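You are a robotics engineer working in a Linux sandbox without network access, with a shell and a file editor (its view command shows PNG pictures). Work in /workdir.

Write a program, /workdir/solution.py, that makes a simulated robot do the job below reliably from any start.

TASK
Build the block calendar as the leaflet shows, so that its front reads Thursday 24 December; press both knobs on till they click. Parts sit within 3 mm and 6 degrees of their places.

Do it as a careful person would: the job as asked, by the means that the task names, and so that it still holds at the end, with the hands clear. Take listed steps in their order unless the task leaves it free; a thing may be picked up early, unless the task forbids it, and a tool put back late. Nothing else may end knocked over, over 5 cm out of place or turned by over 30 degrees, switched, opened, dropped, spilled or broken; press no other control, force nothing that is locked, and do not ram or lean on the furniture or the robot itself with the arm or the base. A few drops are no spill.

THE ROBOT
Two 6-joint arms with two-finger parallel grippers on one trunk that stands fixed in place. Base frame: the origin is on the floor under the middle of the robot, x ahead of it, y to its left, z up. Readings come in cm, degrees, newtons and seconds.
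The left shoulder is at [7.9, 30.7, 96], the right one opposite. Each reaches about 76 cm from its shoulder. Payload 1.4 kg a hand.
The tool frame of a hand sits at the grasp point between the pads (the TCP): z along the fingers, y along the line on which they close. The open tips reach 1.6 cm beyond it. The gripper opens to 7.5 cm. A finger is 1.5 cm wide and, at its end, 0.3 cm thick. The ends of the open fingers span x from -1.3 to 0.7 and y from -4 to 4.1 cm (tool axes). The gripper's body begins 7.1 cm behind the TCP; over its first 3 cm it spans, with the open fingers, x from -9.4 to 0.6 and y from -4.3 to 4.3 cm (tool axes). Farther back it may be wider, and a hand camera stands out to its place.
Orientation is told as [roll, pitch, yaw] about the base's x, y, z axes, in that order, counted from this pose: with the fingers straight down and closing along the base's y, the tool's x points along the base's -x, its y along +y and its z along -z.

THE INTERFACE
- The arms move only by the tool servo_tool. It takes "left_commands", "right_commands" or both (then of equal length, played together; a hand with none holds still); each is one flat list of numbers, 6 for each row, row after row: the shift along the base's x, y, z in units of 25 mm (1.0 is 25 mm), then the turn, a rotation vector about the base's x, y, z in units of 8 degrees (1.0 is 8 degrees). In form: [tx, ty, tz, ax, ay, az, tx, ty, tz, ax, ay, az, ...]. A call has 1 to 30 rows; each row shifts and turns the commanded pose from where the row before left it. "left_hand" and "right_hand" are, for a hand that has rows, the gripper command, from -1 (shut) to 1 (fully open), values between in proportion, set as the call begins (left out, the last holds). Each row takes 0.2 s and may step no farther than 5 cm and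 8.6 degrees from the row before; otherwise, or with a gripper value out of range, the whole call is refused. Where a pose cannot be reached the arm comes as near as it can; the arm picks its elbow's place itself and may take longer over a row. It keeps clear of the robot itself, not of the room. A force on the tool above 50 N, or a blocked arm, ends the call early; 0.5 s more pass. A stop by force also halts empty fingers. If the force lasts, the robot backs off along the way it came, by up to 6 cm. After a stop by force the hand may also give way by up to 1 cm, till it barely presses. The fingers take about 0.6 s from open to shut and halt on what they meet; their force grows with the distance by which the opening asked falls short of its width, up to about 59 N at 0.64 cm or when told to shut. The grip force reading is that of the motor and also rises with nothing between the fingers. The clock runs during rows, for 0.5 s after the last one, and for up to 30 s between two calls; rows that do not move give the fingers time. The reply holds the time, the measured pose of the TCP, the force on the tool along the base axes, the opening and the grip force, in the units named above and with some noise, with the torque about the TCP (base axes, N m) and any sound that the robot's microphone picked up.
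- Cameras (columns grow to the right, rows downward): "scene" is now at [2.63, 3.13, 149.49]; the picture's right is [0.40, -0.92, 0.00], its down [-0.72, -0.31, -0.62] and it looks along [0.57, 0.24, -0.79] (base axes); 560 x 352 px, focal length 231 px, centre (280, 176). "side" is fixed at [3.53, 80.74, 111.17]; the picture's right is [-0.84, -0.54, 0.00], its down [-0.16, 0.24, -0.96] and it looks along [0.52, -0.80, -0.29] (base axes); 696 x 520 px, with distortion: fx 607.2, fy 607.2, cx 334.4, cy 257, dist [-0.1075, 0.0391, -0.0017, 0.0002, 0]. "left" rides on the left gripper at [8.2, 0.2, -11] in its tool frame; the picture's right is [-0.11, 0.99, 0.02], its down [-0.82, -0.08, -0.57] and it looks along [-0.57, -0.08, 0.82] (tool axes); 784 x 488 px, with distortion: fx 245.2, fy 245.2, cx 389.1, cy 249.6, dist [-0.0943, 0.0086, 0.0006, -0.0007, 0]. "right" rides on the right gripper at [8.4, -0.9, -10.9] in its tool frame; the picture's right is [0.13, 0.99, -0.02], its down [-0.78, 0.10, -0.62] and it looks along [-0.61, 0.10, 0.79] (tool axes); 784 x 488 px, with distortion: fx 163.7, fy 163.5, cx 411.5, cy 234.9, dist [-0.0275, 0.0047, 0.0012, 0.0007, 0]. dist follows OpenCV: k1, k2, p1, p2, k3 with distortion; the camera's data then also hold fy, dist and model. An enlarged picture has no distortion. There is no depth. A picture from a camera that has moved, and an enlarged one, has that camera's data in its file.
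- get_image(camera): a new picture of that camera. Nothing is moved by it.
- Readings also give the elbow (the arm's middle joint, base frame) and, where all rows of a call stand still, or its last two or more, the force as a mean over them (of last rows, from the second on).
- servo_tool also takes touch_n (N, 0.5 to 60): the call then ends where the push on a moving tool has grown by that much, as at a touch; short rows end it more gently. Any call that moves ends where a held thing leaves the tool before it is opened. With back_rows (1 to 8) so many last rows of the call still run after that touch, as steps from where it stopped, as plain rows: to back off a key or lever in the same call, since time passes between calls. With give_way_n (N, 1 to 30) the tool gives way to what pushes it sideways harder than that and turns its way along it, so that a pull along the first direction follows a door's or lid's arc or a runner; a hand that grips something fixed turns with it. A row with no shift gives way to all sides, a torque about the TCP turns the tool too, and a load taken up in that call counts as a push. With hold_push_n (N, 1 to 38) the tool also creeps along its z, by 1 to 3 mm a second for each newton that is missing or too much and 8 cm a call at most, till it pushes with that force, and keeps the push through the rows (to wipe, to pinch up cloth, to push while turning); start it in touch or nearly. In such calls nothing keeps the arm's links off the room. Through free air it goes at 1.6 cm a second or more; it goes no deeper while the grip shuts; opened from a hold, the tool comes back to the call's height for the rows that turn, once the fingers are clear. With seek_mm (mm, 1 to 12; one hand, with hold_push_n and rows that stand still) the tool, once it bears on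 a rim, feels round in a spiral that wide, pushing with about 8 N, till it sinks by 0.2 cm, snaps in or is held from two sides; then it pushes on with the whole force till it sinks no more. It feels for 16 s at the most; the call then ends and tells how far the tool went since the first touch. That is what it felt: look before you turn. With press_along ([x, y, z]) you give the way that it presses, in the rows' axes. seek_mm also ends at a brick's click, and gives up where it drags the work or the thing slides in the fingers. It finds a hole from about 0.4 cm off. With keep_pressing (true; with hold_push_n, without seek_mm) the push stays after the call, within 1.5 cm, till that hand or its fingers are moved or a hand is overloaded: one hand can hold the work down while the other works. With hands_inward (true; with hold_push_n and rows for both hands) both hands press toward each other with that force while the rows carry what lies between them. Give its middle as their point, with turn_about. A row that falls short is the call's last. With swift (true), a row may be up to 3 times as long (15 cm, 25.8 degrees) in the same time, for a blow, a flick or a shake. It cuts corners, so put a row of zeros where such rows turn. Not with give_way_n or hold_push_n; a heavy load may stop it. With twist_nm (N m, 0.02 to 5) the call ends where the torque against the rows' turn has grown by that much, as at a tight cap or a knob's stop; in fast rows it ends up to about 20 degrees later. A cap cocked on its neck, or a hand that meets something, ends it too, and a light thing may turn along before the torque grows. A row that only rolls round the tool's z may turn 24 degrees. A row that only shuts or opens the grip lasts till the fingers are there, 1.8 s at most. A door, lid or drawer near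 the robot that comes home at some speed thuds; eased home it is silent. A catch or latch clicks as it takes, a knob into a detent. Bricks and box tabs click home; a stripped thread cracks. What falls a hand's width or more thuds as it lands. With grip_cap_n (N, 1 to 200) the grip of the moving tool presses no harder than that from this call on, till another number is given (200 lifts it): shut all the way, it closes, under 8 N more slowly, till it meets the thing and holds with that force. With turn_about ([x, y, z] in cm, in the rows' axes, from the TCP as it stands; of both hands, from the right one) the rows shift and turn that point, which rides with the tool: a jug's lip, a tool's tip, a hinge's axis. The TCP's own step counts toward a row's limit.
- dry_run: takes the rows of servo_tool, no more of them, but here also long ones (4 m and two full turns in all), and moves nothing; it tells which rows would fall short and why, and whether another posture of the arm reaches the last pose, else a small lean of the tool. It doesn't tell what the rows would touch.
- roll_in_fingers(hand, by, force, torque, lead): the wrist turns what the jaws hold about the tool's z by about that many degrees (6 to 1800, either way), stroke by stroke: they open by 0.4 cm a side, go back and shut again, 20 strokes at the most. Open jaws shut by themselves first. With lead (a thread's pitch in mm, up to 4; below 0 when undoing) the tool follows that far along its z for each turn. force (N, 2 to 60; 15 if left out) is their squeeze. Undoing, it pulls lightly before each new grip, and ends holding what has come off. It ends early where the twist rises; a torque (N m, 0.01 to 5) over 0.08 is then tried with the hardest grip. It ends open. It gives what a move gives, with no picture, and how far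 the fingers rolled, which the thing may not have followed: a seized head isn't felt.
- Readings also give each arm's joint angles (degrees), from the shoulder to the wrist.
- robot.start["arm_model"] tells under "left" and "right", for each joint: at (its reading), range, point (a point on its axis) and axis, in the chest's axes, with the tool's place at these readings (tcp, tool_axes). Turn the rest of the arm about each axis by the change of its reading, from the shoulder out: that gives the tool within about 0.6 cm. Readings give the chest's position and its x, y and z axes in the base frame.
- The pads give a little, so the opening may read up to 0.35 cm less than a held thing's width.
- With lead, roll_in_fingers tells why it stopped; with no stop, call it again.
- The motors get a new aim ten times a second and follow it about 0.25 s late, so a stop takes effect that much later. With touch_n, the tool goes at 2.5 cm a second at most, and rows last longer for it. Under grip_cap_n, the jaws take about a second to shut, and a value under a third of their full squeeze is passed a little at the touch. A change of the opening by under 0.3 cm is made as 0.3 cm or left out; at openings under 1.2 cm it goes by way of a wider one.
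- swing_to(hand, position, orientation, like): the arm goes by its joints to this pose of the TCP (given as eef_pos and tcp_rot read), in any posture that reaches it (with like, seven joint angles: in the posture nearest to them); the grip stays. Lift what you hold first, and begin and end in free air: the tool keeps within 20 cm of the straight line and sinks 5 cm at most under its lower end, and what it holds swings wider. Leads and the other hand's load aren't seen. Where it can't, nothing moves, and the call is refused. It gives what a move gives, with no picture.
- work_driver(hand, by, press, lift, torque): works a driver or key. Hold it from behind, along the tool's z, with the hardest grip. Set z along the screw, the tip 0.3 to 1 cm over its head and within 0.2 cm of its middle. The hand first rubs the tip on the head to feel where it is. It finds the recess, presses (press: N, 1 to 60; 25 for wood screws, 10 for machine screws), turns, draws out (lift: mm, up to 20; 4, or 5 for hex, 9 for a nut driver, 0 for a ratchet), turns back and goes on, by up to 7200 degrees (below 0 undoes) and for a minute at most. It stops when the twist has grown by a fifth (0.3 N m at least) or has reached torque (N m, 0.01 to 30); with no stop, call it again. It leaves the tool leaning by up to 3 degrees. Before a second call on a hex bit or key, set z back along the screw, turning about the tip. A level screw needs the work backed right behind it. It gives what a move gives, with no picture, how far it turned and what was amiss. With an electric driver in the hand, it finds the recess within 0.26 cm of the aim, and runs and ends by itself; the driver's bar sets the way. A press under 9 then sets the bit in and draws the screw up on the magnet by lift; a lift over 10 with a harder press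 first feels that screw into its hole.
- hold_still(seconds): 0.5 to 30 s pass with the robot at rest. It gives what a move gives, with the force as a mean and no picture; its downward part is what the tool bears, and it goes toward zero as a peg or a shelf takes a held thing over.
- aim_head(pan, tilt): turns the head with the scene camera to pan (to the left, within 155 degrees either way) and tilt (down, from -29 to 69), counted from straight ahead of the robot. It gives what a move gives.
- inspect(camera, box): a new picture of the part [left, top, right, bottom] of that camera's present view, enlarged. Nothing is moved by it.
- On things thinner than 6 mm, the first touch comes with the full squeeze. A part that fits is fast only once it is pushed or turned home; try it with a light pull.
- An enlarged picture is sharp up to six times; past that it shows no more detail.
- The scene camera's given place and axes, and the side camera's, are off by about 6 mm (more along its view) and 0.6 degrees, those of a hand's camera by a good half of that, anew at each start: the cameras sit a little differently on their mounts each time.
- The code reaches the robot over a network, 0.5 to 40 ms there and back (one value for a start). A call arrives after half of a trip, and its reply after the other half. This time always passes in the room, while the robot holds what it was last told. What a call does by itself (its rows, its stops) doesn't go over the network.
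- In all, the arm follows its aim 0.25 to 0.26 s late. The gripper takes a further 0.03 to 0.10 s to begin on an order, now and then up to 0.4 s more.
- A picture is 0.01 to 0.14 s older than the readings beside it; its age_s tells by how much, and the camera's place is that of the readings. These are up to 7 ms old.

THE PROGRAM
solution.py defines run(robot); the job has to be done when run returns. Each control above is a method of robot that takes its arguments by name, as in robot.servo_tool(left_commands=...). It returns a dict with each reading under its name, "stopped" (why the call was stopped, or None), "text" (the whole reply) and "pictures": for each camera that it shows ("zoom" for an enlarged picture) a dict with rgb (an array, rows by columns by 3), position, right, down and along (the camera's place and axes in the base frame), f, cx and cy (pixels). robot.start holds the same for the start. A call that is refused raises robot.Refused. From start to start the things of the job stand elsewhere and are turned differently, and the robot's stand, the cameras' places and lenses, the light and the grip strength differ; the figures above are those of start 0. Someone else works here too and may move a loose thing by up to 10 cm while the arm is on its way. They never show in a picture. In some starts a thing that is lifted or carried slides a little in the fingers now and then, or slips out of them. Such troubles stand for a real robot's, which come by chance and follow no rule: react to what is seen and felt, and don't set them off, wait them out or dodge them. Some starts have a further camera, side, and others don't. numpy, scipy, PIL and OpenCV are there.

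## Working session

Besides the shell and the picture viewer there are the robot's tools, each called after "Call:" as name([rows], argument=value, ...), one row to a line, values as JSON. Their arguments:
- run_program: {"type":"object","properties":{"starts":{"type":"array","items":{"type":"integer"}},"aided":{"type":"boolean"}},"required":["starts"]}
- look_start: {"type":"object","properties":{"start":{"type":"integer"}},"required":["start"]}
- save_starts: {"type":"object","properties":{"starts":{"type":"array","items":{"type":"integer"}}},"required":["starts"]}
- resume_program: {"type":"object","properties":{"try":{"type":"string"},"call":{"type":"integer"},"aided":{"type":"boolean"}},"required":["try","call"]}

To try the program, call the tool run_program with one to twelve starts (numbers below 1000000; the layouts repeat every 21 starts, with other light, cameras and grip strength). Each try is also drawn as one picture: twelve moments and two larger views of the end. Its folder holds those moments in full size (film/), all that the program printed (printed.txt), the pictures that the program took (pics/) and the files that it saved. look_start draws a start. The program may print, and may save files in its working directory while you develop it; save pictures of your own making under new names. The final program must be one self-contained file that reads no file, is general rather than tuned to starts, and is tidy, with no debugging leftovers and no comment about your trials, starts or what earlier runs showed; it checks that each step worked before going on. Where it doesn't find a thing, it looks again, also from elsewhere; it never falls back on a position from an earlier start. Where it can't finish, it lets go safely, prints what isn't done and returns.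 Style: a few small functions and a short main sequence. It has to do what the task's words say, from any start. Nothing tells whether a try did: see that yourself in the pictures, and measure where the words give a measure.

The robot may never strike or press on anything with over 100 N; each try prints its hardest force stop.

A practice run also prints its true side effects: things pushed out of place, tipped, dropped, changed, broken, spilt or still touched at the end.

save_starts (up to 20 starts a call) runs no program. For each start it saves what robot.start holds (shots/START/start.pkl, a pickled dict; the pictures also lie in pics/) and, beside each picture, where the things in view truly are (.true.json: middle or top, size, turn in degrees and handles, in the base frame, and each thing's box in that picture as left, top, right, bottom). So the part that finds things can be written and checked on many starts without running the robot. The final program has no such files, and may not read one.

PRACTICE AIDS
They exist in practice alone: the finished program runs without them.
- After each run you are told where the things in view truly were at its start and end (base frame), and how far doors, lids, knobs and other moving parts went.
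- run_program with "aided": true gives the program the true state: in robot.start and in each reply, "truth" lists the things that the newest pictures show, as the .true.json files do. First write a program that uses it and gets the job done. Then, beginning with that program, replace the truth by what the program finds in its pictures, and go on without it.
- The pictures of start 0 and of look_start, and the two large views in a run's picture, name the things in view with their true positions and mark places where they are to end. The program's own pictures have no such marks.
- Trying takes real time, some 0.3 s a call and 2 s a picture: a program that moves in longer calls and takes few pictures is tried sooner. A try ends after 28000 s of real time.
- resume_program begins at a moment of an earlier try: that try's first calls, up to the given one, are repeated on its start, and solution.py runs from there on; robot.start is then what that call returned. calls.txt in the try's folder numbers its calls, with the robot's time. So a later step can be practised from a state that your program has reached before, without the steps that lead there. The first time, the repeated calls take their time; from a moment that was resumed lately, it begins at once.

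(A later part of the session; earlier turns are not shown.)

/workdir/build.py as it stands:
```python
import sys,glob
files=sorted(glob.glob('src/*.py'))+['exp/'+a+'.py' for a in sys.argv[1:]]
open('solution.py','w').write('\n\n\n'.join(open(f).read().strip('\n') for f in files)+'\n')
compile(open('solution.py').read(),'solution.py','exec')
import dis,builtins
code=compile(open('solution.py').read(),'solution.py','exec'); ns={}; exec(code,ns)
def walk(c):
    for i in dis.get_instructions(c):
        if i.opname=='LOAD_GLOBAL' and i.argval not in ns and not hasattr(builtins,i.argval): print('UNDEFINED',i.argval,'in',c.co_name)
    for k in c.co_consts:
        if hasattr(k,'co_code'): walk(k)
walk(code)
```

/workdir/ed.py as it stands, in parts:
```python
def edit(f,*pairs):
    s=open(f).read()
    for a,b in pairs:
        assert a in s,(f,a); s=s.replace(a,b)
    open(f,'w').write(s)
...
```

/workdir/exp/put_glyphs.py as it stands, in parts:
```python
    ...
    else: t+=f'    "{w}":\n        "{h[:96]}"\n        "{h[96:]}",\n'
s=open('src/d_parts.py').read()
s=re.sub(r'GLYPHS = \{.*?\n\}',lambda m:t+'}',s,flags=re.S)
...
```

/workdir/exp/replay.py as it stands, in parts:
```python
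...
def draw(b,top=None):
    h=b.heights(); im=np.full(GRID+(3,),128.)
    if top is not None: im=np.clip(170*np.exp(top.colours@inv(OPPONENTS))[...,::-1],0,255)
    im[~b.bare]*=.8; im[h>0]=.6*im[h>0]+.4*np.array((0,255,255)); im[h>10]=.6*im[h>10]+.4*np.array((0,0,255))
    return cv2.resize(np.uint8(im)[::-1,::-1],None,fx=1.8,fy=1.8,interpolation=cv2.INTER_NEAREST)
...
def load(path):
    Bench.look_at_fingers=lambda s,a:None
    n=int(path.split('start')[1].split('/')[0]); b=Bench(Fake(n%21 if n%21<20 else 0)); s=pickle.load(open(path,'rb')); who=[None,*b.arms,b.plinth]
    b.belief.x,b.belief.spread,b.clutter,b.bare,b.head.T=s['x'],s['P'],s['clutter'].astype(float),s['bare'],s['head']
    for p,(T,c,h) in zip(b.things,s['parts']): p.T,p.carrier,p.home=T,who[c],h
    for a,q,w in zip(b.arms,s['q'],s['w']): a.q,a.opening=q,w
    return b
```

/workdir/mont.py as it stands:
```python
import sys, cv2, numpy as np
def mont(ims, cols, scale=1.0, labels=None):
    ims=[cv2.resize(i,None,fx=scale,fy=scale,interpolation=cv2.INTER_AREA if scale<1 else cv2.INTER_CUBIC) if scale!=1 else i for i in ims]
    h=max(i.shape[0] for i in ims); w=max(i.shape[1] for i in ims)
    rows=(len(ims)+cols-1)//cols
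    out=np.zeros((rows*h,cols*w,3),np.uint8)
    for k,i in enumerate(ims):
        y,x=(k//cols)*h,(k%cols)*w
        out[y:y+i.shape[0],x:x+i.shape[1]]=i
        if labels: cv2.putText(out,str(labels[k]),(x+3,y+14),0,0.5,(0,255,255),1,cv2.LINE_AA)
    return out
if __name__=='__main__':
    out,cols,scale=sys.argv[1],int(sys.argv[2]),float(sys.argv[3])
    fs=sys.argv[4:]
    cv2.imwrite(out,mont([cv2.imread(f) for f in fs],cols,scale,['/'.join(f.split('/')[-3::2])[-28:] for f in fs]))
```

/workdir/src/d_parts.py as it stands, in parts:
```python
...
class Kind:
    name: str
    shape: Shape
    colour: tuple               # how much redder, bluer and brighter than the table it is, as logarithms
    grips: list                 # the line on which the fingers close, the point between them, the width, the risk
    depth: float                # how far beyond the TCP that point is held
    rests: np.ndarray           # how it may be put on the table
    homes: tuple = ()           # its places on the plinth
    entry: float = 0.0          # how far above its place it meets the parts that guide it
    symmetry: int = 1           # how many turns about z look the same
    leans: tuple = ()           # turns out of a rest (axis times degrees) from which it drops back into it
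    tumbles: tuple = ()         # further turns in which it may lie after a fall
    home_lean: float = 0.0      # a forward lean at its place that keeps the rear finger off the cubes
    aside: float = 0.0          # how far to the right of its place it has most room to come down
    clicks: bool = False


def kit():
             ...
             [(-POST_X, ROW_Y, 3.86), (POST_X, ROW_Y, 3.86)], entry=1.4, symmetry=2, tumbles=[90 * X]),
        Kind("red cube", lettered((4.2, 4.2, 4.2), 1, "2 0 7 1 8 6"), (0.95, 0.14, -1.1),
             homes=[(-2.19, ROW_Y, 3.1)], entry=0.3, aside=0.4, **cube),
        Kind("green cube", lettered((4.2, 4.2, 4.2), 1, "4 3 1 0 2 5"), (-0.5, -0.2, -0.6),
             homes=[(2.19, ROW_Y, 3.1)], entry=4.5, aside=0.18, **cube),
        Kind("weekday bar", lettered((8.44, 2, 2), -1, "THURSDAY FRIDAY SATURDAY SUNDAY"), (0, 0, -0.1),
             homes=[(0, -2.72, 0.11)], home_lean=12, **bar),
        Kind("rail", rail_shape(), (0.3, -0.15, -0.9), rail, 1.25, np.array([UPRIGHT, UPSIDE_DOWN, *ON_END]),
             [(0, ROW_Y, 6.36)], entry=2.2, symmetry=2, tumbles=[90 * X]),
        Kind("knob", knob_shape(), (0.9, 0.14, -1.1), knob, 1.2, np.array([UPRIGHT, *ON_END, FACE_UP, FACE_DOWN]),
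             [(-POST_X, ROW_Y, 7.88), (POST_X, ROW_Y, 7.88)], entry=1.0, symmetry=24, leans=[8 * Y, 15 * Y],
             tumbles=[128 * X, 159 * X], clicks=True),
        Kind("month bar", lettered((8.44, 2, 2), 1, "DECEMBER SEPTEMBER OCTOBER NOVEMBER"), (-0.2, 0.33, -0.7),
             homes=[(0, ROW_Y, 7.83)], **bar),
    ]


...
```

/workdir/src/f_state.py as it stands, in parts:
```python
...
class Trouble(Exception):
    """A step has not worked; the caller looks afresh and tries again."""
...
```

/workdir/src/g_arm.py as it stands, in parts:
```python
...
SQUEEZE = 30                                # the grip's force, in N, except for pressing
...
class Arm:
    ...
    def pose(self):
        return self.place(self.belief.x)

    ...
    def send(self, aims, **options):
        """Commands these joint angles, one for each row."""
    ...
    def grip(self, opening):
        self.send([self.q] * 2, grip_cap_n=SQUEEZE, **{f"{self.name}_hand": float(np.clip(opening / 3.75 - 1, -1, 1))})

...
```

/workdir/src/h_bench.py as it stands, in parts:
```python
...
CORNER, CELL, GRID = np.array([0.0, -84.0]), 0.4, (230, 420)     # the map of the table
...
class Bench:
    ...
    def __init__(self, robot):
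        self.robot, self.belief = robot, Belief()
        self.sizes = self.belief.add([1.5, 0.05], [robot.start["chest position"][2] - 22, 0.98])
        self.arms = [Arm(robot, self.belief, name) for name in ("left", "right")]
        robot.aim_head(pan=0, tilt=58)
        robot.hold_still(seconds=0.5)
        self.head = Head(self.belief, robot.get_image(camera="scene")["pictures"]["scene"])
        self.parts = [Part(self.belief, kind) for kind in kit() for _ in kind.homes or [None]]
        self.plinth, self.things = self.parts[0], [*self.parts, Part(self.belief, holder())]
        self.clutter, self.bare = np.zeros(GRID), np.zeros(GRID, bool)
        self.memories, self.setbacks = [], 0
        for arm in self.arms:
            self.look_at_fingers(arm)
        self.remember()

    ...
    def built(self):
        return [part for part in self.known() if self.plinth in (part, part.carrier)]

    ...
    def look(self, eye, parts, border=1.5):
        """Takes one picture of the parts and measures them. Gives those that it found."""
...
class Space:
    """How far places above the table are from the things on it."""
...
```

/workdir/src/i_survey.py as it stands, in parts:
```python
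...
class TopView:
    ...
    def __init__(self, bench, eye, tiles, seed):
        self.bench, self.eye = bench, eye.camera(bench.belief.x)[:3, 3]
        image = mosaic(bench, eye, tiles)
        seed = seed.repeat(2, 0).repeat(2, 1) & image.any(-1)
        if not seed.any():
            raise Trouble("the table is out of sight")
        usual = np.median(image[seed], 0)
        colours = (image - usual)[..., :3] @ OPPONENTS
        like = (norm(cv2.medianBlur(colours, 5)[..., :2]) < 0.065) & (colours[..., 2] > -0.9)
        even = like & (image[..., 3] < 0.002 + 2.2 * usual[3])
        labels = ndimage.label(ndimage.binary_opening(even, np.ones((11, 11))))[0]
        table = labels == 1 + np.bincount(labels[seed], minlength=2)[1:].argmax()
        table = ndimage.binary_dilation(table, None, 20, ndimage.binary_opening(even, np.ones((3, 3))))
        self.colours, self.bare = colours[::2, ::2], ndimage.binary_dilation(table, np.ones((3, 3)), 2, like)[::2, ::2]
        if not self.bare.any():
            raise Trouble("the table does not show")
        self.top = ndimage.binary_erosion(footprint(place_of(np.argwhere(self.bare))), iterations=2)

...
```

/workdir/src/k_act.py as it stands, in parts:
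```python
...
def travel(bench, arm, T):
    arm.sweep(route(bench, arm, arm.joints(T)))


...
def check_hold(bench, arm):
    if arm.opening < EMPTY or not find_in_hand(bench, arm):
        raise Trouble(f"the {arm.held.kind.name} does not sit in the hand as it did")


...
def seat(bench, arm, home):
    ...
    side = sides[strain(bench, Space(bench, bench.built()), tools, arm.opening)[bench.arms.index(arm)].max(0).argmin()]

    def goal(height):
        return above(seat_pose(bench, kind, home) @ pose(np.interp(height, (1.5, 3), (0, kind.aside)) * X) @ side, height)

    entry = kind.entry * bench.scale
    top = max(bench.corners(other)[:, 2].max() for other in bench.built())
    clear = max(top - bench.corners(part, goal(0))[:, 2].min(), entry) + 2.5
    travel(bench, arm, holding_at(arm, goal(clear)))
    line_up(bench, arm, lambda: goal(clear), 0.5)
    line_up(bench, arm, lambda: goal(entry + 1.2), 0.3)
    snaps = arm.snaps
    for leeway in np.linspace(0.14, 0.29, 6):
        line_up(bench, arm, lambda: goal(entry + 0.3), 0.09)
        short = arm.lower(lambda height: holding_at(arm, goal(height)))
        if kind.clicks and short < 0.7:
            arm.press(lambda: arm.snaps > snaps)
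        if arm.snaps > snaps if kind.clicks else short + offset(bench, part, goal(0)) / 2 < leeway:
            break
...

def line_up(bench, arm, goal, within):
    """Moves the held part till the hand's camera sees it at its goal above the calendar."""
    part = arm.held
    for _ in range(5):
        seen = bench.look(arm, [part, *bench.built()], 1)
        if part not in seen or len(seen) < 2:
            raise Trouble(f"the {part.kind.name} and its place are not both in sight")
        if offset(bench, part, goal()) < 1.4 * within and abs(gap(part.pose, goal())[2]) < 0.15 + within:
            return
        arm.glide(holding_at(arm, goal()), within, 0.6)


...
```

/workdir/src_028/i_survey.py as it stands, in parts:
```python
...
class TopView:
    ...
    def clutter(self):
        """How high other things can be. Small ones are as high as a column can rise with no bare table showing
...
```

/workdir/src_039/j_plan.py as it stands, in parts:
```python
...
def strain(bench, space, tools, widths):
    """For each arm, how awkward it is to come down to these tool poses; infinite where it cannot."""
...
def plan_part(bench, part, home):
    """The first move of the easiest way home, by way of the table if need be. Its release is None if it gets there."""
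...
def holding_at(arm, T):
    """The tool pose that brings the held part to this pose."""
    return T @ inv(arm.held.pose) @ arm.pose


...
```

```bash
cd /workdir && sed -n 553,612p runs/041_start35/log.txt; tail -5 runs/041_start35/log.txt; rm -f tmp/*.png; d=runs/041_start35; python3 mont.py tmp/a.png 2 1.0 $d/v0694.jpg $d/v0794.jpg $d/v0842.jpg $d/v0866.jpg
```

```text
      v839 r rail        True m0.83 sh0.82 chi0 [ 0.   -0.   -0.06] [-0.4 -0.5 -0.3]
> seat ['right'] call 839 t=736
      v842 r rail        True m0.81 sh0.83 chi5 [ 0.    0.12 -0.09] [1.8 0.5 0.4]
      v842 r weekday bar True m1.00 sh0.21 chi0 [-0.12 -0.03 -0.01] [-0.2  0.3 -0.8]
    offset 0.57 [ 0.46 -0.01 -0.26]
      v843 r rail        True m0.82 sh0.82 chi1 [-0.01 -0.04  0.02] [-0.7 -0.  -0.1]
      v843 r weekday bar True m0.87 sh0.15 chi1 [-0.09 -0.08 -0.04] [ 0.2 -0.2  1.1]
    offset 0.64 [ 0.51  0.   -1.57]
      v846 r rail        True m0.84 sh0.82 chi0 [-0.   -0.02 -0.02] [-0.1 -0.1 -0.1]
      v846 r weekday bar True m0.99 sh0.25 chi1 [-0.09  0.11  0.07] [-0.   0.3 -0.3]
    offset 0.17 [-0.06  0.15  0.12]
      v847 r rail        True m0.85 sh0.82 chi0 [-0.01  0.   -0.06] [ 0.4 -0.3 -0.3]
      v847 r weekday bar True m1.00 sh0.25 chi0 [-0.04  0.02  0.01] [ 0.   0.2 -0.2]
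    offset 0.21 [-0.07  0.18 -0.8 ]
      v855 r plinth      False m0.95 sh0.04 chi0 [ 0.04 -0.06 -0.04] [ 0.   0.  -0.1]
      v855 r rail        True m0.80 sh0.82 chi0 [ 0.   -0.02  0.03] [-0.4  0.   0.1]
      v855 r weekday bar True m0.99 sh0.27 chi0 [ 0.01 -0.   -0.  ] [ 0.2  0.2 -0.2]
    offset 0.1 [-0.09  0.02  0.05]
   lower 0.43 in 8 calls [ 0.16 -0.05]
    offset 0.2 [-0.18  0.05 -0.54]
      v866 r plinth      False m0.94 sh0.04 chi0 [ 0.04 -0.08 -0.05] [ 0.1  0.1 -0.2]
      v866 r rail        True m0.82 sh0.82 chi0 [-0.   -0.02  0.03] [-0.4  0.1  0.1]
      v866 r weekday bar True m0.99 sh0.27 chi0 [-0.   -0.02 -0.01] [ 0.4  0.2 -0.2]
    offset 0.03 [ 0.01 -0.02  0.01]
   lower 0.40 in 10 calls [ 0.03 -0.07]
    offset 0.09 [-0.04  0.07 -0.51]
      v878 r plinth      False m0.94 sh0.04 chi0 [ 0.07 -0.08 -0.05] [0.1 0.  0. ]
      v878 r rail        True m0.82 sh0.83 chi0 [-0.   -0.01  0.04] [-0.2  0.1  0.1]
      v878 r weekday bar True m1.00 sh0.27 chi0 [ 0.04 -0.02 -0.02] [ 0.4  0.1 -0.1]
    offset 0.08 [ 0.01 -0.07  0.19]
   lower 0.42 in 9 calls [0.02 0.17]
    offset 0.2 [-0.03 -0.18 -0.59]
      v889 r plinth      False m0.94 sh0.04 chi0 [ 0.08 -0.09 -0.06] [ 0.1  0.1 -0. ]
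      v889 r rail        True m0.85 sh0.82 chi0 [-0.01  0.01 -0.07] [ 0.5 -0.3 -0.2]
      v889 r weekday bar True m1.00 sh0.26 chi0 [ 0.05 -0.03 -0.03] [ 0.4  0.1 -0.2]
    offset 0.08 [0.07 0.02 0.25]
      v894 r plinth      False m0.97 sh0.04 chi0 [-0.03 -0.08 -0.06] [ 0.1  0.  -0.1]
      v894 r rail        True m0.81 sh0.83 chi0 [-0.01  0.02  0.03] [0.2 0.1 0.1]
      v894 r weekday bar True m1.00 sh0.26 chi0 [-0.07 -0.06 -0.02] [-0.   0.1  0. ]
    offset 0.13 [ 0.11  0.02 -0.08]
      v900 r plinth      False m0.96 sh0.04 chi0 [-0.01 -0.07 -0.05] [ 0.  0. -0.]
      v900 r rail        True m0.81 sh0.82 chi0 [ 0.01 -0.02  0.02] [-0.4  0.1  0.1]
      v900 r weekday bar True m1.00 sh0.27 chi0 [-0.05 -0.04 -0.01] [-0.1  0.1  0.1]
    offset 0.09 [ 0.09 -0.01  0.06]
   lower 0.38 in 8 calls [0.11 0.01]
    offset 0.12 [-0.11 -0.   -0.48]
      v911 r plinth      False m0.95 sh0.04 chi1 [ 0.11 -0.09 -0.06] [ 0.  -0.1  0.2]
      v911 r rail        True m0.82 sh0.82 chi0 [ 0.01 -0.02  0.01] [-0.3  0.   0.1]
      v911 r weekday bar True m0.99 sh0.27 chi0 [ 0.08 -0.02 -0.03] [ 0.2 -0.  -0. ]
    offset 0.07 [-0.   -0.07  0.03]
   lower 0.38 in 11 calls [0.15 0.01]
    offset 0.16 [-0.15 -0.01 -0.49]
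      v925 r plinth      False m0.95 sh0.04 chi1 [ 0.07 -0.11 -0.07] [ 0.1 -0.   0.1]
      v925 r rail        True m0.81 sh0.82 chi0 [-0.   -0.01  0.  ] [-0.2  0.   0.1]
      v925 r weekday bar True m0.99 sh0.27 chi0 [ 0.03 -0.06 -0.04] [0.2 0.  0. ]
    offset 0.06 [-0.03 -0.02 -0.18]
   lower 0.37 in 11 calls [0.05 0.07]
    offset 0.1 [-0.06 -0.07 -0.46]
Setback: the rail does not go home
> free_hands [] call 938 t=823
   in place? True red cube [0.04 0.01 0.02] [ 0.   0.2 -0.2]
   in place? True green cube [ 0.01 -0.01  0.02] [-0.5 -0.3 -0.1]
   in place? True weekday bar [ 0.02  0.05 -0.15] [ 0.  -1.2  0. ]
Not done: rail, knob, knob, month bar.
real time 1132
```

View /workdir/tmp/a.png

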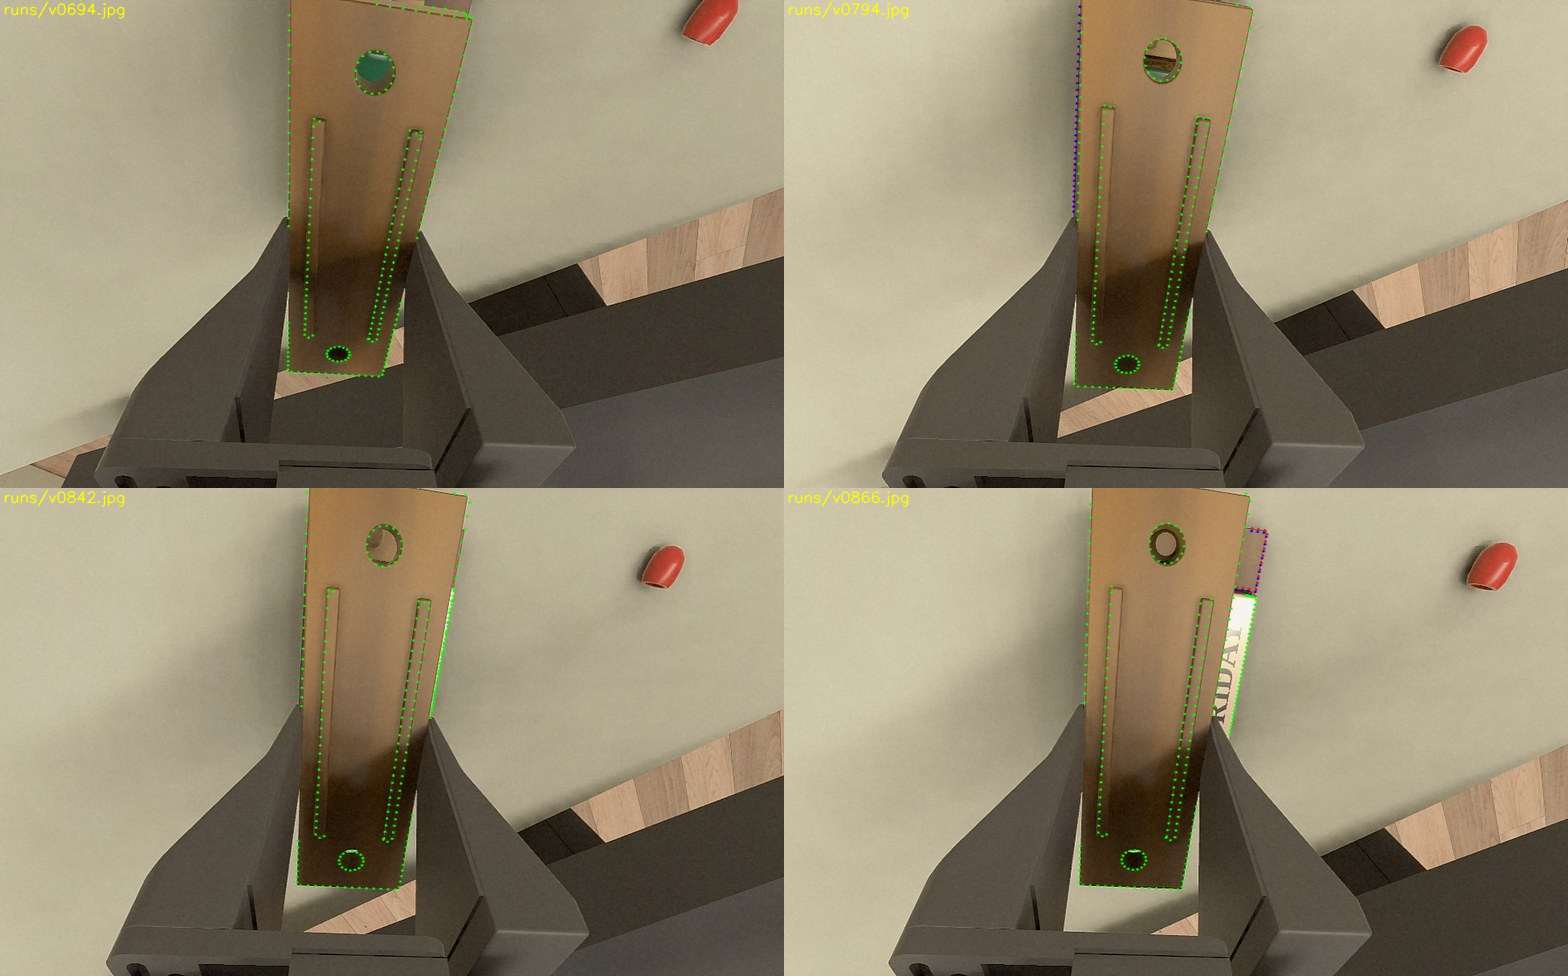

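```bash
cd /workdir && ls runs/041_start35 | grep -v "^v" | head -30; tail -22 runs/041_start35/log.txt; grep -n "lower" runs/041_start35/log.txt | tail -22; python3 exp/seatstat.py 039 | tail -30; cat exp/seatstat.py
```

```text
calls.txt
film
film.png
log.txt
moves.txt
pics
printed.txt
solution.py
state1076.pkl
state1195.pkl
state1242.pkl
state213.pkl
state370.pkl
state637.pkl
state694.pkl
state746.pkl
state794.pkl
state938.pkl
   lower 0.66 in 4 calls [ 0.01 -0.07]
   in hand [ 0.1  -0.    1.39] low 0.73
      v1256 r rail        True m0.91 sh1.00 chi8 [-0.34  0.52 -0.31] [-2.3 -0.6 -0.6]
> survey [] call 1256 t=1123
      v1258 s plinth      True m0.95 sh0.63 chi1 [ 0.08 -0.14 -0.9 ] [ 0.3 -0.2 -0.2]
      v1258 s weekday bar True m0.92 sh0.73 chi1 [ 0.05 -0.   -0.03] [ 0.7 -0.7  0.8]
      v1258 s post        True m0.90 sh0.90 chi1 [-0.06 -0.05 -0.07] [-0.1  0.  -0.3]
      v1258 s post        True m0.93 sh0.73 chi0 [-0.   -0.01 -0.02] [ 0.3  0.1 -0.1]
      v1258 s red cube    True m0.96 sh0.83 chi0 [-0.    0.01  0.02] [ 0.3  0.  -0.2]
      v1258 s green cube  True m0.90 sh0.80 chi1 [ 0.08  0.02 -0.08] [-1.3  2.9 -1.3]
      v1259 s rail        True m0.92 sh1.00 chi2 [-0.75 -0.88  0.52] [0.1 1.1 1.9]
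      v1260 s knob        True m0.97 sh1.00 chi0 [0.04 0.02 0.15] [0.1 0.  0. ]
      v1261 s knob        True m0.93 sh1.00 chi0 [0.01 0.02 0.08] [-0.  0.  0.]
      v1262 s month bar   True m0.99 sh1.00 chi0 [0.   0.   0.01] [ 0.1  0.  -0.1]
      v1263 s post holder True m0.88 sh1.00 chi0 [-0.05 -0.01  0.09] [ 0.2  0.2 -0.1]
   in place? True post [ 0.01 -0.08  0.03] [ 0.2 -0.1  0.1]
   in place? True post [ 0.02 -0.05  0.01] [0.2 0.1 0. ]
   in place? True red cube [0.04 0.01 0.02] [ 0.   0.2 -0.2]
   in place? True green cube [ 0.01 -0.01  0.02] [-0.5 -0.3 -0.1]
   in place? True weekday bar [ 0.02  0.05 -0.15] [ 0.  -1.2  0. ]
Not done: rail, knob, knob, month bar.
real time 1132
571:   lower 0.43 in 8 calls [ 0.16 -0.05]
577:   lower 0.40 in 10 calls [ 0.03 -0.07]
583:   lower 0.42 in 9 calls [0.02 0.17]
597:   lower 0.38 in 8 calls [0.11 0.01]
603:   lower 0.38 in 11 calls [0.15 0.01]
609:   lower 0.37 in 11 calls [0.05 0.07]
615:   lower -0.14 in 6 calls [ 0.02 -0.03]
655:   lower 0.58 in 11 calls [ 0.04 -0.02]
665:   lower 0.57 in 10 calls [ 0.06 -0.07]
675:   lower 0.53 in 11 calls [ 0.16 -0.  ]
681:   lower 0.55 in 7 calls [ 0.05 -0.11]
687:   lower 0.56 in 10 calls [ 0.16 -0.06]
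693:   lower 0.58 in 10 calls [ 0.01 -0.09]
699:   lower -0.02 in 5 calls [ 0.16 -0.11]
749:   lower 2.35 in 4 calls [ 0.19 -0.1 ]
755:   lower 2.40 in 3 calls [ 0.06 -0.02]
761:   lower 2.49 in 3 calls [ 0.01 -0.03]
767:   lower 2.45 in 5 calls [0.09 0.03]
777:   lower 2.20 in 5 calls [-0.11  0.05]
790:   lower 2.19 in 4 calls [ 0.32 -0.24]
796:   lower -0.24 in 6 calls [-0.05  0.01]
824:   lower 0.66 in 4 calls [ 0.01 -0.07]
039/ 36 0.05(0.14,-0.02)                                             T -0.02 -0.1 0.01 | -0. 0. 0.2
039/ 38 0.02(-0.01,-0.07)                                            T 0.03 -0.04 -0.04 | 0.4 0.1 -0.
039/ 38 -0.00(-0.03,-0.01)                                           T 0.02 -0.02 -0.03 | -0. -0. 0.
039/ 42 0.15(0.07,-0.1)                                              T 0. -0.1 0.03 | -0.1 0. 0.1
039/ 42 0.20(-0.06,0.05)                                             T -0.01 -0.09 0. | -0.3 -0.2 -0.
039/ 43 -0.01(0.06,0.04)                                             T 0.04 0. -0.01 | 0.2 0.1 0.1
039/ 43 0.08(0.02,-0.07)                                             T 0.01 0.02 -0.03 | 0.1 -0. -0.1
039/ 44 0.11(-0.07,0.04)                                             T 0.05 -0.05 -0.02 | 0.5 0.1 0.
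039/ 44 0.07(-0.01,-0.05)                                            T 0.04 -0.06 -0.04 | 0.2 -0.1 -0.
039/ 45 0.13(0.07,-0.17)                                             T -0.03 0.03 -0.05 | 0.2 0.1 -0.1
039/ 45 0.06(0.01,0.1)                                               T -0.08 0.06 0.01 | 0.2 -0. 0.1
039/ 46 0.08(0.05,0.08)                                              T -0.01 -0.06 -0.02 | 0. 0. -0.1
039/ 46 0.15(-0.04,0.06)                                             T -0.06 -0.06 0.07 | -0.3 -0.2 0.
039/ 47 0.13(-0.02,-0.02)                                            T 0.05 -0.11 0.02 | -0.4 0. 0.
039/ 47 0.09(-0.,-0.13)                                              T 0.05 -0.01 -0.05 | -0. -0.1 -0.1
month bar
039/ 22 0.02(-0.09,0.)                                               T -0.06 -0.01 0.17 | -0. 0.8 0.
039/ 29 0.03(-0.02,0.02)                                             T -0.03 0.01 0.08 | 0. -1.2 -0.3
039/ 31 -0.11(0.07,-0.05)                                            T 0.01 0.03 0.13 | 0.6 1.1 -0.1
039/ 32 -0.04(0.15,-0.08)                                            F 0.23 0.15 0.08 | 1.5 3.8 0.6
039/ 32 0.12(-0.,0.06) 0.12(-0.07,0.03)                              T -0.08 -0.04 0.03 | 0. -0.1 0.2
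039/ 36 -0.02(0.02,-0.04)                                            T -0.03 0.03 0.05 | -0.2 -0.9 -0.3
039/ 38 -0.08(-0.02,0.02)                                            T -0.07 0.04 0.08 | 0.2 -0.6 0.2
039/ 42 0.00(-0.07,-0.02)                                            T 0.05 -0. 0.11 | 0.1 -1.8 0.3
039/ 43 0.05(0.03,-0.)                                               T 0.17 0.06 0.01 | -0.3 -0.6 -0.1
039/ 44 0.08(-0.04,-0.04)                                            T 0.08 0.06 -0.1 | 0.3 -0.9 0.1
039/ 45 0.10(0.,-0.05)                                               T 0.04 0.04 0.04 | 0.1 -0.3 0.
039/ 46 0.03(0.11,0.17)                                              T -0.07 -0.05 0.15 | 0.1 1.4 0.2
039/ 47 0.10(0.14,0.) 0.07(0.08,0.04)                                F 0.05 0.03 0.11 | 3. -0.1 -0.2
039/ 47 0.08(-0.01,0.)                                               T -0. -0.02 0.02 | -0.3 -1.6 -0.2
import glob,re,sys,collections
rows=collections.defaultdict(list)
for f in sorted(sum([glob.glob(f'runs/{p}_start*/log.txt') for p in sys.argv[1:]],[])):
    kind=None;seat=False;cur=[]
    for l in open(f):
        m=re.match(r"> pick \['(.*?)'",l)
        if m: kind=m.group(1)
        if l.startswith('> seat'): seat=True;cur=[]
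        elif l.startswith('>'): seat=False
        m=re.match(r"   lower (\S+) in (\d+) calls \[(.*)\]",l)
        if m and seat: cur.append(f"{m.group(1)}({','.join(m.group(3).split())})")
        m=re.match(r"   in place\? (\w+) .*?\[(.*?)\] \[(.*?)\]",l)
        if m and seat: rows[kind].append(f"{f[5:8]}/{f.split('start')[1].split('/')[0]:>3} {' '.join(cur):60s} {m.group(1)[0]} {' '.join(m.group(2).split())} | {' '.join(m.group(3).split())}"); seat=False
for k,v in rows.items():
    print(k); print('\n'.join(v))
```

```bash
cd /workdir && grep -n "DROP weekday" -A12 runs/041_start30/log.txt | head -40; grep -n "Setback" runs/041_start30/log.txt; ls runs/041_start30/*.pkl; grep -n "_hand" runs/041_start30/calls.txt | head -8 | cut -c1-250; head -12 runs/041_start30/calls.txt | cut -c1-200
```

```text
191:Setback: the red cube and its place are not both in sight
271:Setback: DROP green cube
374:Setback: the right arm does not reach
400:Setback: neither hand gets at the weekday bar
416:Setback: neither hand gets at the weekday bar
432:Setback: neither hand gets at the weekday bar
448:Setback: neither hand gets at the weekday bar
464:Setback: neither hand gets at the weekday bar
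480:Setback: neither hand gets at the weekday bar
496:Setback: neither hand gets at the weekday bar
runs/041_start30/state293.pkl
runs/041_start30/state400.pkl
runs/041_start30/state561.pkl
runs/041_start30/state605.pkl
runs/041_start30/state624.pkl
runs/041_start30/state643.pkl
runs/041_start30/state662.pkl
runs/041_start30/state681.pkl
runs/041_start30/state700.pkl
runs/041_start30/state719.pkl
1 1.2 s aim_head
2 2.2 s hold_still
3 2.2 s get_image
4 2.3 s inspect
5 2.5 s inspect
6 4.1 s hold_still
7 5.6 s hold_still
8 11.7 s servo_tool
9 15.6 s servo_tool
10 17.1 s hold_still
11 18.6 s hold_still
12 18.7 s inspect
```

```bash
cd /workdir && sed -n 368,402p runs/041_start30/log.txt; awk '$1>=550 && $1<=570' runs/041_start30/moves.txt; sed -n 550,570p runs/041_start30/calls.txt; python3 - <<'E'
exec(open('exp/replay.py').read())
b=load('runs/041_start30/state605.pkl')
import os
os.system('rm -f tmp/*.png')
cv2.imwrite('tmp/a.png',cv2.resize(draw(b),None,fx=1.8,fy=1.8))
E
```

```text
> pick ['weekday bar'] call 546 t=521
      v549 r weekday bar True m0.93 sh1.00 chi0 [-0.05 -0.09 -0.02] [ 0.1 -0.2 -0.3]
      v551 r weekday bar True m0.91 sh1.00 chi3 [-0.04 -0.14 -0.06] [-0.  -0.2  0.1]
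      v553 r weekday bar True m0.87 sh1.00 chi0 [0.02 0.02 0.05] [ 0.1 -0.2  0. ]
      v558 r weekday bar True m0.98 sh0.65 chi1 [-0.   -0.09 -0.03] [-0.4 -0.2 -0.2]
> seat ['right'] call 558 t=531
Setback: the right arm does not reach
> free_hands [] call 561 t=536
> put_down ['right'] call 564 t=538
      v566 r weekday bar False m0.01 sh0.66 chi0 [ 0.01 -0.05 -0.04] [ 0.6 -0.1  0.1]
      v567 r weekday bar False m0.02 sh0.18 chi0 [-0. -0.  0.] [ 0.  -0.  -0.1]
      v567 r weekday bar False m0.01 sh0.32 chi0 [-0.  0. -0.] [ 0.1 -0.  -0. ]
      v567 r weekday bar False m0.20 sh0.15 chi8 [-0.03  1.   -0.18] [25.8  0.9  3. ]
   lower -1.24 in 6 calls [-0.05  0.  ]
   in hand [ 0.18 -0.01  1.85] low -1.18
      v578 r weekday bar False m0.01 sh0.71 chi0 [-0.05  0.01  0.01] [-0.  0. -0.]
    recognise r weekday bar 1 NOT FOUND
> survey ['weekday bar'] call 579 t=547
      v581 s plinth      True m0.95 sh0.67 chi0 [ 0.01 -0.   -0.03] [0.1 0.  0. ]
      v581 s post        True m0.90 sh0.75 chi0 [-0.02 -0.02 -0.02] [ 0.5 -0.3  0. ]
      v581 s post        True m0.90 sh1.00 chi0 [-0.  0.  0.] [ 0.3  0.3 -0. ]
      v581 s red cube    True m0.98 sh0.74 chi0 [ 0.02 -0.02 -0.01] [-0.7  0.7 -0.5]
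      v581 s green cube  True m0.98 sh0.73 chi0 [-0.01 -0.   -0.08] [-0.1  0.2 -0.2]
      v582 s rail        True m0.90 sh1.00 chi0 [ 0.02 -0.    0.05] [-0.  -0.1 -0. ]
      v583 s knob        True m0.93 sh1.00 chi0 [ 0.01 -0.04  0.21] [0.1 0.8 1.4]
      v584 s knob        True m0.95 sh1.00 chi0 [0.01 0.   0.2 ] [-0.1 -0.3  0.5]
      v585 s month bar   True m0.90 sh1.00 chi0 [-0.    0.    0.02] [-0.  -0.1  0. ]
      v586 s post holder True m0.90 sh1.00 chi0 [-0.01 -0.    0.06] [-0.1  0.  -0. ]
      v595 s weekday bar True m0.97 sh1.00 chi6 [-0.86  0.31 -0.19] [  0.   -7.  -11.2]
    recognise s weekday bar 6 [25.42  3.22 75.82] up [-0. -0. -1.]
> plan_part ['weekday bar'] -> None
> drag ['weekday bar'] call 605 t=559
Setback: neither hand gets at the weekday bar
> free_hands [] call 605 t=559
> survey ['weekday bar'] call 607 t=561
550 r 3 p [ 38.81 -26.78  79.72] F [0.6 0.2 1.4] lead [-0.   0.6  1.  -0.7 -0.6 -0.2] w 3.71
552 r 3 p [ 38.52 -26.66  77.6 ] F [-0.4  0.4  2.3] lead [0.1 1.  0.  0.  0.  0.3] w 3.71
554 r 1 p [ 38.42 -26.73  77.6 ] F [-2.5 -0.4  1. ] lead [ 0.   0.6 -0.4  0.  -0.2  0.3] w 3.71
555 r 1 p [ 38.6  -26.64  77.62] F [-1.2 -0.5 -0.4] lead [ 0.1 -0.3  0.1 -0.3  0.4  0.3] w 3.71
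556 r 2 p [ 38.62 -26.69  77.59] F [-2.1  0.1  0.9] lead [ 0.1 -0.1  0.1 -0.1  0.1  0. ] w 2.09
557 r 8 p [ 38.68 -26.66  82.02] F [-1.6  0.8 -2.2] lead [-0.2 -1.1 -0.3  0.4 -0.1 -0.2] w 2.09
559 r 13 p [27.66 -3.13 90.17] F [-4.8 -6.7 -0.9] lead [ 0.3  0.8 -0.3 -0.1  0.2  0.3] w 2.09
560 r 5 p [32.33 -2.08 90.74] F [-0.1  0.4  0. ] lead [-0.1  0.9 -0.4  0.5  0.4 -0.4] w 2.09
561 r 2 p [32.29 -2.   90.73] F [-1.5 -2.3 -0.4] lead [-0.1 -0.   0.1  0.  -0.   0.2] w 4.07
564 r 2 p [32.25 -1.88 90.75] F [-3.9 -4.4 -1.8] lead [-0.2  0.1 -0.1  0.2  0.   0. ] w 1.08
565 r 13 p [ 32.54 -24.38  82.11] F [-2.1 -0.4  1.3] lead [-0.4  1.   0.2 -0.2 -0.5 -0.1] w 0.0
568 r 4 p [ 32.45 -24.27  78.46] F [-1.6  0.   1.9] lead [-0.3  0.7  0.6 -0.8 -0.2 -0.2] w 0.0
569 r 1 p [ 32.61 -24.32  78.06] F [-0.9  0.8  1. ] lead [-0.3  0.6  0.8 -0.7 -0.1 -0.5] w 0.0
570 r 1 p [ 32.58 -24.27  77.56] F [ 0.9 -0.6  1.8] lead [-0.3  1.   0.   0.3  0.1 -0.4] w 0.0
550 535.0 s servo_tool
551 535.1 s inspect
552 536.3 s servo_tool
553 536.3 s inspect
554 537.1 s servo_tool
555 537.8 s servo_tool
556 538.9 s servo_tool
557 541.0 s servo_tool
558 541.1 s inspect
559 544.8 s servo_tool
560 546.4 s servo_tool
561 547.3 s servo_tool
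562 548.8 s hold_still
563 550.3 s hold_still
564 551.6 s servo_tool
565 555.3 s servo_tool
566 555.4 s inspect
567 555.5 s inspect
568 557.0 s servo_tool
569 557.7 s servo_tool
570 558.4 s servo_tool
```

View /workdir/tmp/a.png

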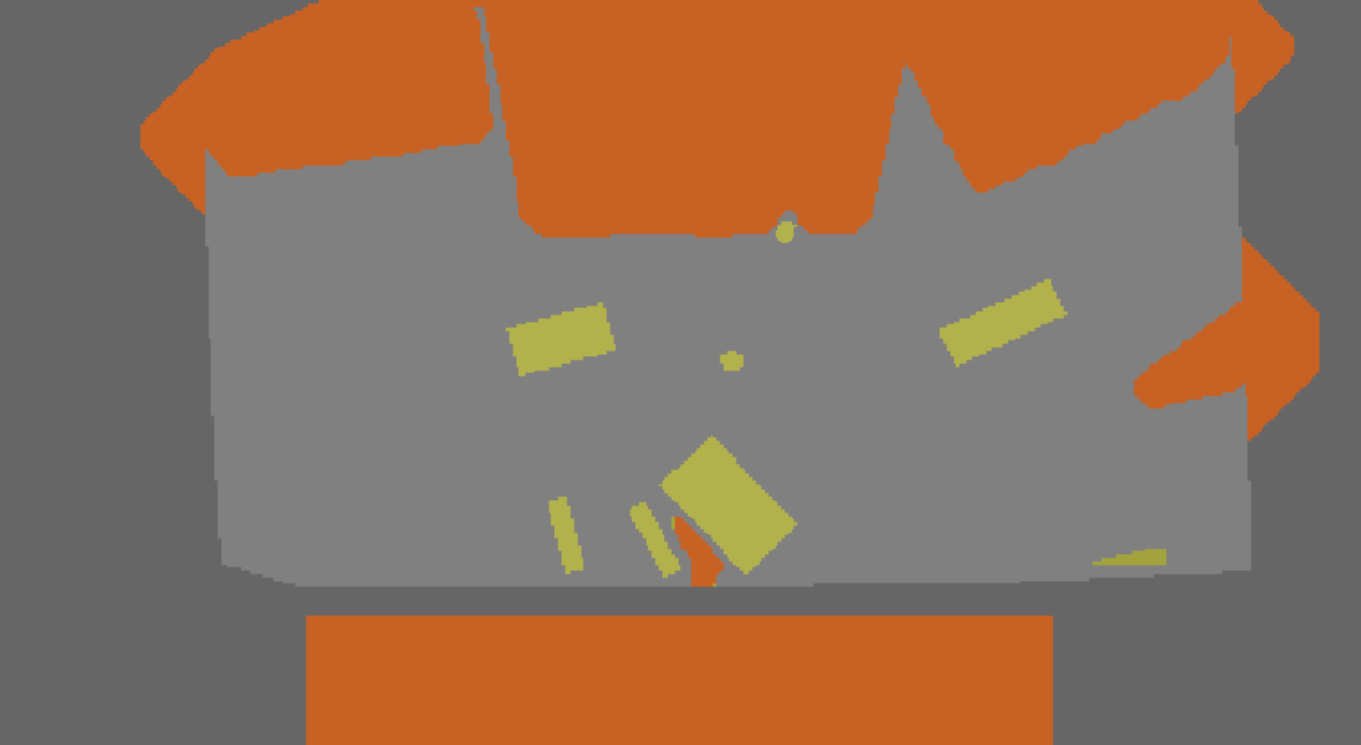

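```bash
cd /workdir && python3 - <<'E'
exec(open('exp/replay.py').read())
b=load('runs/041_start30/state719.pkl')
print(b.clutter[50:80:2,200:225].astype(int))
p=b.parts[5]
print(p.kind.name, plan_part(b,p,p.kind.homes[0]))
b.clutter[45:85,195:230]=0
print(plan_part(b,p,p.kind.homes[0]))
E
rm -f tmp/*.png; python3 mont.py tmp/a.png 2 1.3 runs/041_start30/v0595.jpg runs/041_start30/v0581.jpg
```

```text
[[ 4 29 29 29 29 29 29  0  0  0  0  0  0  0  0  0  0  0  0  0  0  0  0  0  0]
 [29 29 29 29 29 29 29  0  0  0  0  0  0  0  0  0  0  0  0  0  0  0  0  0  0]
 [29 29 29 29 29 29 29  0  0  0  0  0  0  0  0  0  0  0  0  0  0  0  0  0  0]
 [29 29 29 29 29 29 29  0  0  0  0  0  0  0  0  0  0  0  0  0  0  0  0  0  0]
 [29 29 29 29 29 29 29 29  0  0  0  0  0  0  0  0  0  0  0  0  0  0  0  0  0]
 [29 29 29 29 29 29 29 29 29  0  0  0  0  0  0  0  0  0  0  0  0  0  0  0  0]
 [ 0  0 29 29 29 29 29 29 29 28  0  0  0  0  0  0  0  0  0  0  0  0  0  0  0]
 [ 0  0  0  0 29 29 29 28 27 25 24  0  0  0  0  0  0  0  0  0  0  0  0  0  0]
 [ 0  0  0  0  0  0 27 27 26 24 23 22  0  0  0  0  0  0  0  0  0  0  0  0  0]
 [ 0  0  0  0  0  0  0  0 24 22 21 20  6  0  0  0  0  0  0  0  0  0  0  0  0]
 [ 0  0  0  0  0  0  0  0  0  0 19 18  4  3  0  0  0  0  0  0  0  0  0  0  0]
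 [ 0  0  0  0  0  0  0  0  0  0  0  0  0  0  0  0  0  0  0  0  0  0  0  0  0]
 [ 0  0  0  0  0  0  0  0  0  0  0  0  0  0  0  0  0  0  0  0  0  0  0  0  0]
 [ 0  0  0  0  0  0  0  0  0  0  0  0  0  0  0  0  0  0  0  0  0  0  0  0  0]
 [ 0  0  0  0  0  0  0  0  0  0  0  0  0  0  0  0  0  0  0  0  0  0  0  0  0]]
weekday bar None
Move(arm=<__main__.Arm object at 0x7f97f8ab4590>, grip=array([[-0.99,  0.  , -0.13,  0.34],
       [ 0.  , -1.  ,  0.  ,  0.  ],
       [-0.13,  0.  ,  0.99, -1.82],
       [ 0.  ,  0.  ,  0.  ,  1.  ]]), width=np.float64(2.124083139729065), release=array([[ 0.87,  0.23,  0.44, 43.8 ],
       [ 0.5 , -0.41, -0.76, 31.  ],
       [ 0.  ,  0.88, -0.47, 75.96],
       [ 0.  ,  0.  ,  0.  ,  1.  ]]), rest=array([[ 0.87, -0.  ,  0.5 , 43.8 ],
       [ 0.5 ,  0.  , -0.87, 31.  ],
       [ 0.  ,  1.  ,  0.  , 75.59],
       [ 0.  ,  0.  ,  0.  ,  1.  ]]))
```

View /workdir/tmp/a.png

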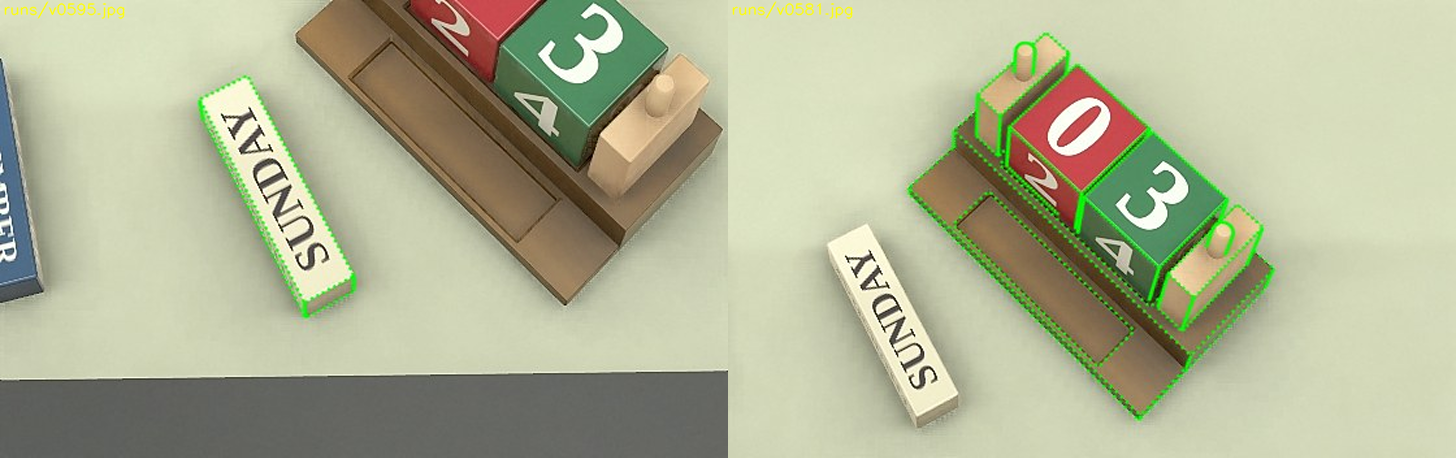

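```bash
cd /workdir && grep -h "plan_plinth" runs/039_start*/log.txt runs/041_start30/log.txt | cut -c1-200; python3 - <<'E'
from ed import *
edit('src/i_survey.py',
("""        table = labels == 1 + np.bincount(labels[seed], minlength=2)[1:].argmax()
""","""        table = labels == 1 + np.bincount(labels[seed], minlength=2)[1:].argmax()
        if eye is bench.head:
            bench.once_bare |= table
            table = bench.once_bare & (labels > 0)
"""))
edit('src/h_bench.py',("self.clutter, self.bare = np.zeros(GRID), np.zeros(GRID, bool)","self.clutter, self.bare, self.once_bare = np.zeros(GRID), np.zeros(GRID, bool), False"))
edit('src/g_arm.py',("self.send([self.q] * 2, grip_cap_n=SQUEEZE","self.send([self.q] * 6, grip_cap_n=SQUEEZE"))
edit('src/d_parts.py',("""    clicks: bool = False
""","""    lookout: float = 0.0        # how far before or behind its place it is first held, so as not to hide the calendar
    clicks: bool = False
"""),("entry=2.2, symmetry=2, tumbles=[90 * X]),","entry=2.2, symmetry=2, tumbles=[90 * X], lookout=5.0),"))
edit('src/k_act.py',
("""    travel(bench, arm, holding_at(arm, goal(clear)))
    line_up(bench, arm, lambda: goal(clear), 0.5)
""","""    look_out(bench, arm, goal(clear))
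    line_up(bench, arm, lambda: goal(clear), 0.5)
"""),
("""def line_up(bench, arm, goal, within):""",'''def look_out(bench, arm, T):
    """Brings the held part to this pose, or beside it if it is broad, and sees how it lies to the calendar."""
    part, steps = arm.held, np.array([0, -1, 1, -0.6, 0.6]) * arm.held.kind.lookout
    tools = holding_at(arm, T @ pose(np.outer(steps, Y)))
    travel(bench, arm, tools[(strain(bench, Space(bench), tools, arm.opening)[bench.arms.index(arm)] - abs(steps)).argmin()])
    check_hold(bench, arm)
    if not set(bench.look(arm, [part, *bench.built()])) - {part}:
        raise Trouble(f"the place of the {part.kind.name} is not in sight")


def line_up(bench, arm, goal, within):'''),
("""        if part not in seen or len(seen) < 2:
""","""        if part not in seen or len(seen) < 2 and not part.kind.lookout:
"""))
E
python3 build.py dev
```

```text
> plan_plinth [] 0.7s at [48.3   7.5  76.29] up [0. 0. 1.] left q [26. 52. 76. 38. 89. -3.] tilt 15.0 to [31.  19.8] up [0. 0. 1.] yaw -45.0 tilt 15.0
> plan_plinth [] 1.4s at [42.53 -2.6  75.  ] up [-0. -0.  1.] right q [34. 52. 78. 45. 96. 48.] tilt 8.0 to [32.6  5.8] up [0. 0. 1.] yaw -30.0 tilt 8.0
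> plan_plinth [] 1.3s at [38.03  9.04 74.6 ] up [0. 0. 1.] right q [46. 61. 62. 57. 90. 90.] tilt 0.0 to [31.4  6.2] up [0. 0. 1.] yaw -45.0 tilt 0.0
> plan_plinth [] 1.5s at [55.14  5.61 75.1 ] up [-0.  0.  1.] left q [ 21.  66.  52.  43.  66. -50.] tilt 30.0 to [31.4 -4.6] up [0. 0. 1.] yaw -135.0 tilt 30.0
> plan_plinth [] 1.1s at [58.97  5.6  75.14] up [0. 0. 1.] left q [ 15.  73.  41.  48.  57. -59.] tilt 38.0 to [31.4 -4.6] up [0. 0. 1.] yaw -135.0 tilt 38.0
> plan_plinth [] 1.1s at [48.82 11.36 75.45] up [ 0. -0.  1.] left q [ 25.  53.  74.  42. 101.  45.] tilt 15.0 to [25.4 -0.2] up [0. 0. 1.] yaw 90.0 tilt 15.0
> plan_plinth [] 1.7s at [37.52  6.39 75.42] up [0. 0. 1.] right q [48. 52. 77. 36. 94. 13.] tilt 15.0 to [32.2  6.6] up [0. 0. 1.] yaw -45.0 tilt 15.0
> plan_plinth [] 2.1s at [60.1  24.43 74.72] up [0. 0. 1.] left q [  4.  66.  53.  50.  70. -59.] tilt 22.0 to [35.  -3.4] up [0. 0. 1.] yaw -150.0 tilt 23.0
> plan_plinth [] 1.2s at [48.18  7.87 76.25] up [-0.  0.  1.] left q [26. 51. 77. 37. 89. -3.] tilt 15.0 to [30.6 19.4] up [0. 0. 1.] yaw -45.0 tilt 15.0
> plan_plinth [] 3.4s at [37.5   1.8  76.18] up [ 0. -0.  1.] left q [ 42.  48.  83.  43.  85. -39.] tilt 8.0 to [31.4  5.8] up [0. 0. 1.] yaw -45.0 tilt 8.0
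> plan_plinth [] 1.8s at [49.77 18.72 74.91] up [-0. -0.  1.] left q [ 19.  59.  67.  55.  90. -35.] tilt 0.0 to [37.  -6.2] up [0. 0. 1.] yaw -120.0 tilt 0.0
> plan_plinth [] 1.7s at [48.26 24.87 75.17] up [-0. -0.  1.] left q [ 10.  46.  89.  39.  86. -36.] tilt 8.0 to [30.6 -6.6] up [0. 0. 1.] yaw -150.0 tilt 8.0
> plan_plinth [] 1.2s at [ 50.24 -21.45  75.28] up [-0.  0.  1.] right q [ 9. 55. 72. 50. 97. 67.] tilt 7.0 to [31.4  0.2] up [0. 0. 1.] yaw -30.0 tilt 8.0
> plan_plinth [] 1.2s at [ 47.46 -15.07  75.3 ] up [-0.  0.  1.] right q [18. 52. 77. 49. 97. 75.] tilt 7.0 to [31.4  0.2] up [0. 0. 1.] yaw -30.0 tilt 8.0
> plan_plinth [] 3.1s at [36.68 -2.87 76.43] up [-0. -0.  1.] left q [44. 49. 80. 45. 95. 46.] tilt 7.0 to [30.2 -5. ] up [0. 0. 1.] yaw -135.0 tilt 8.0
```

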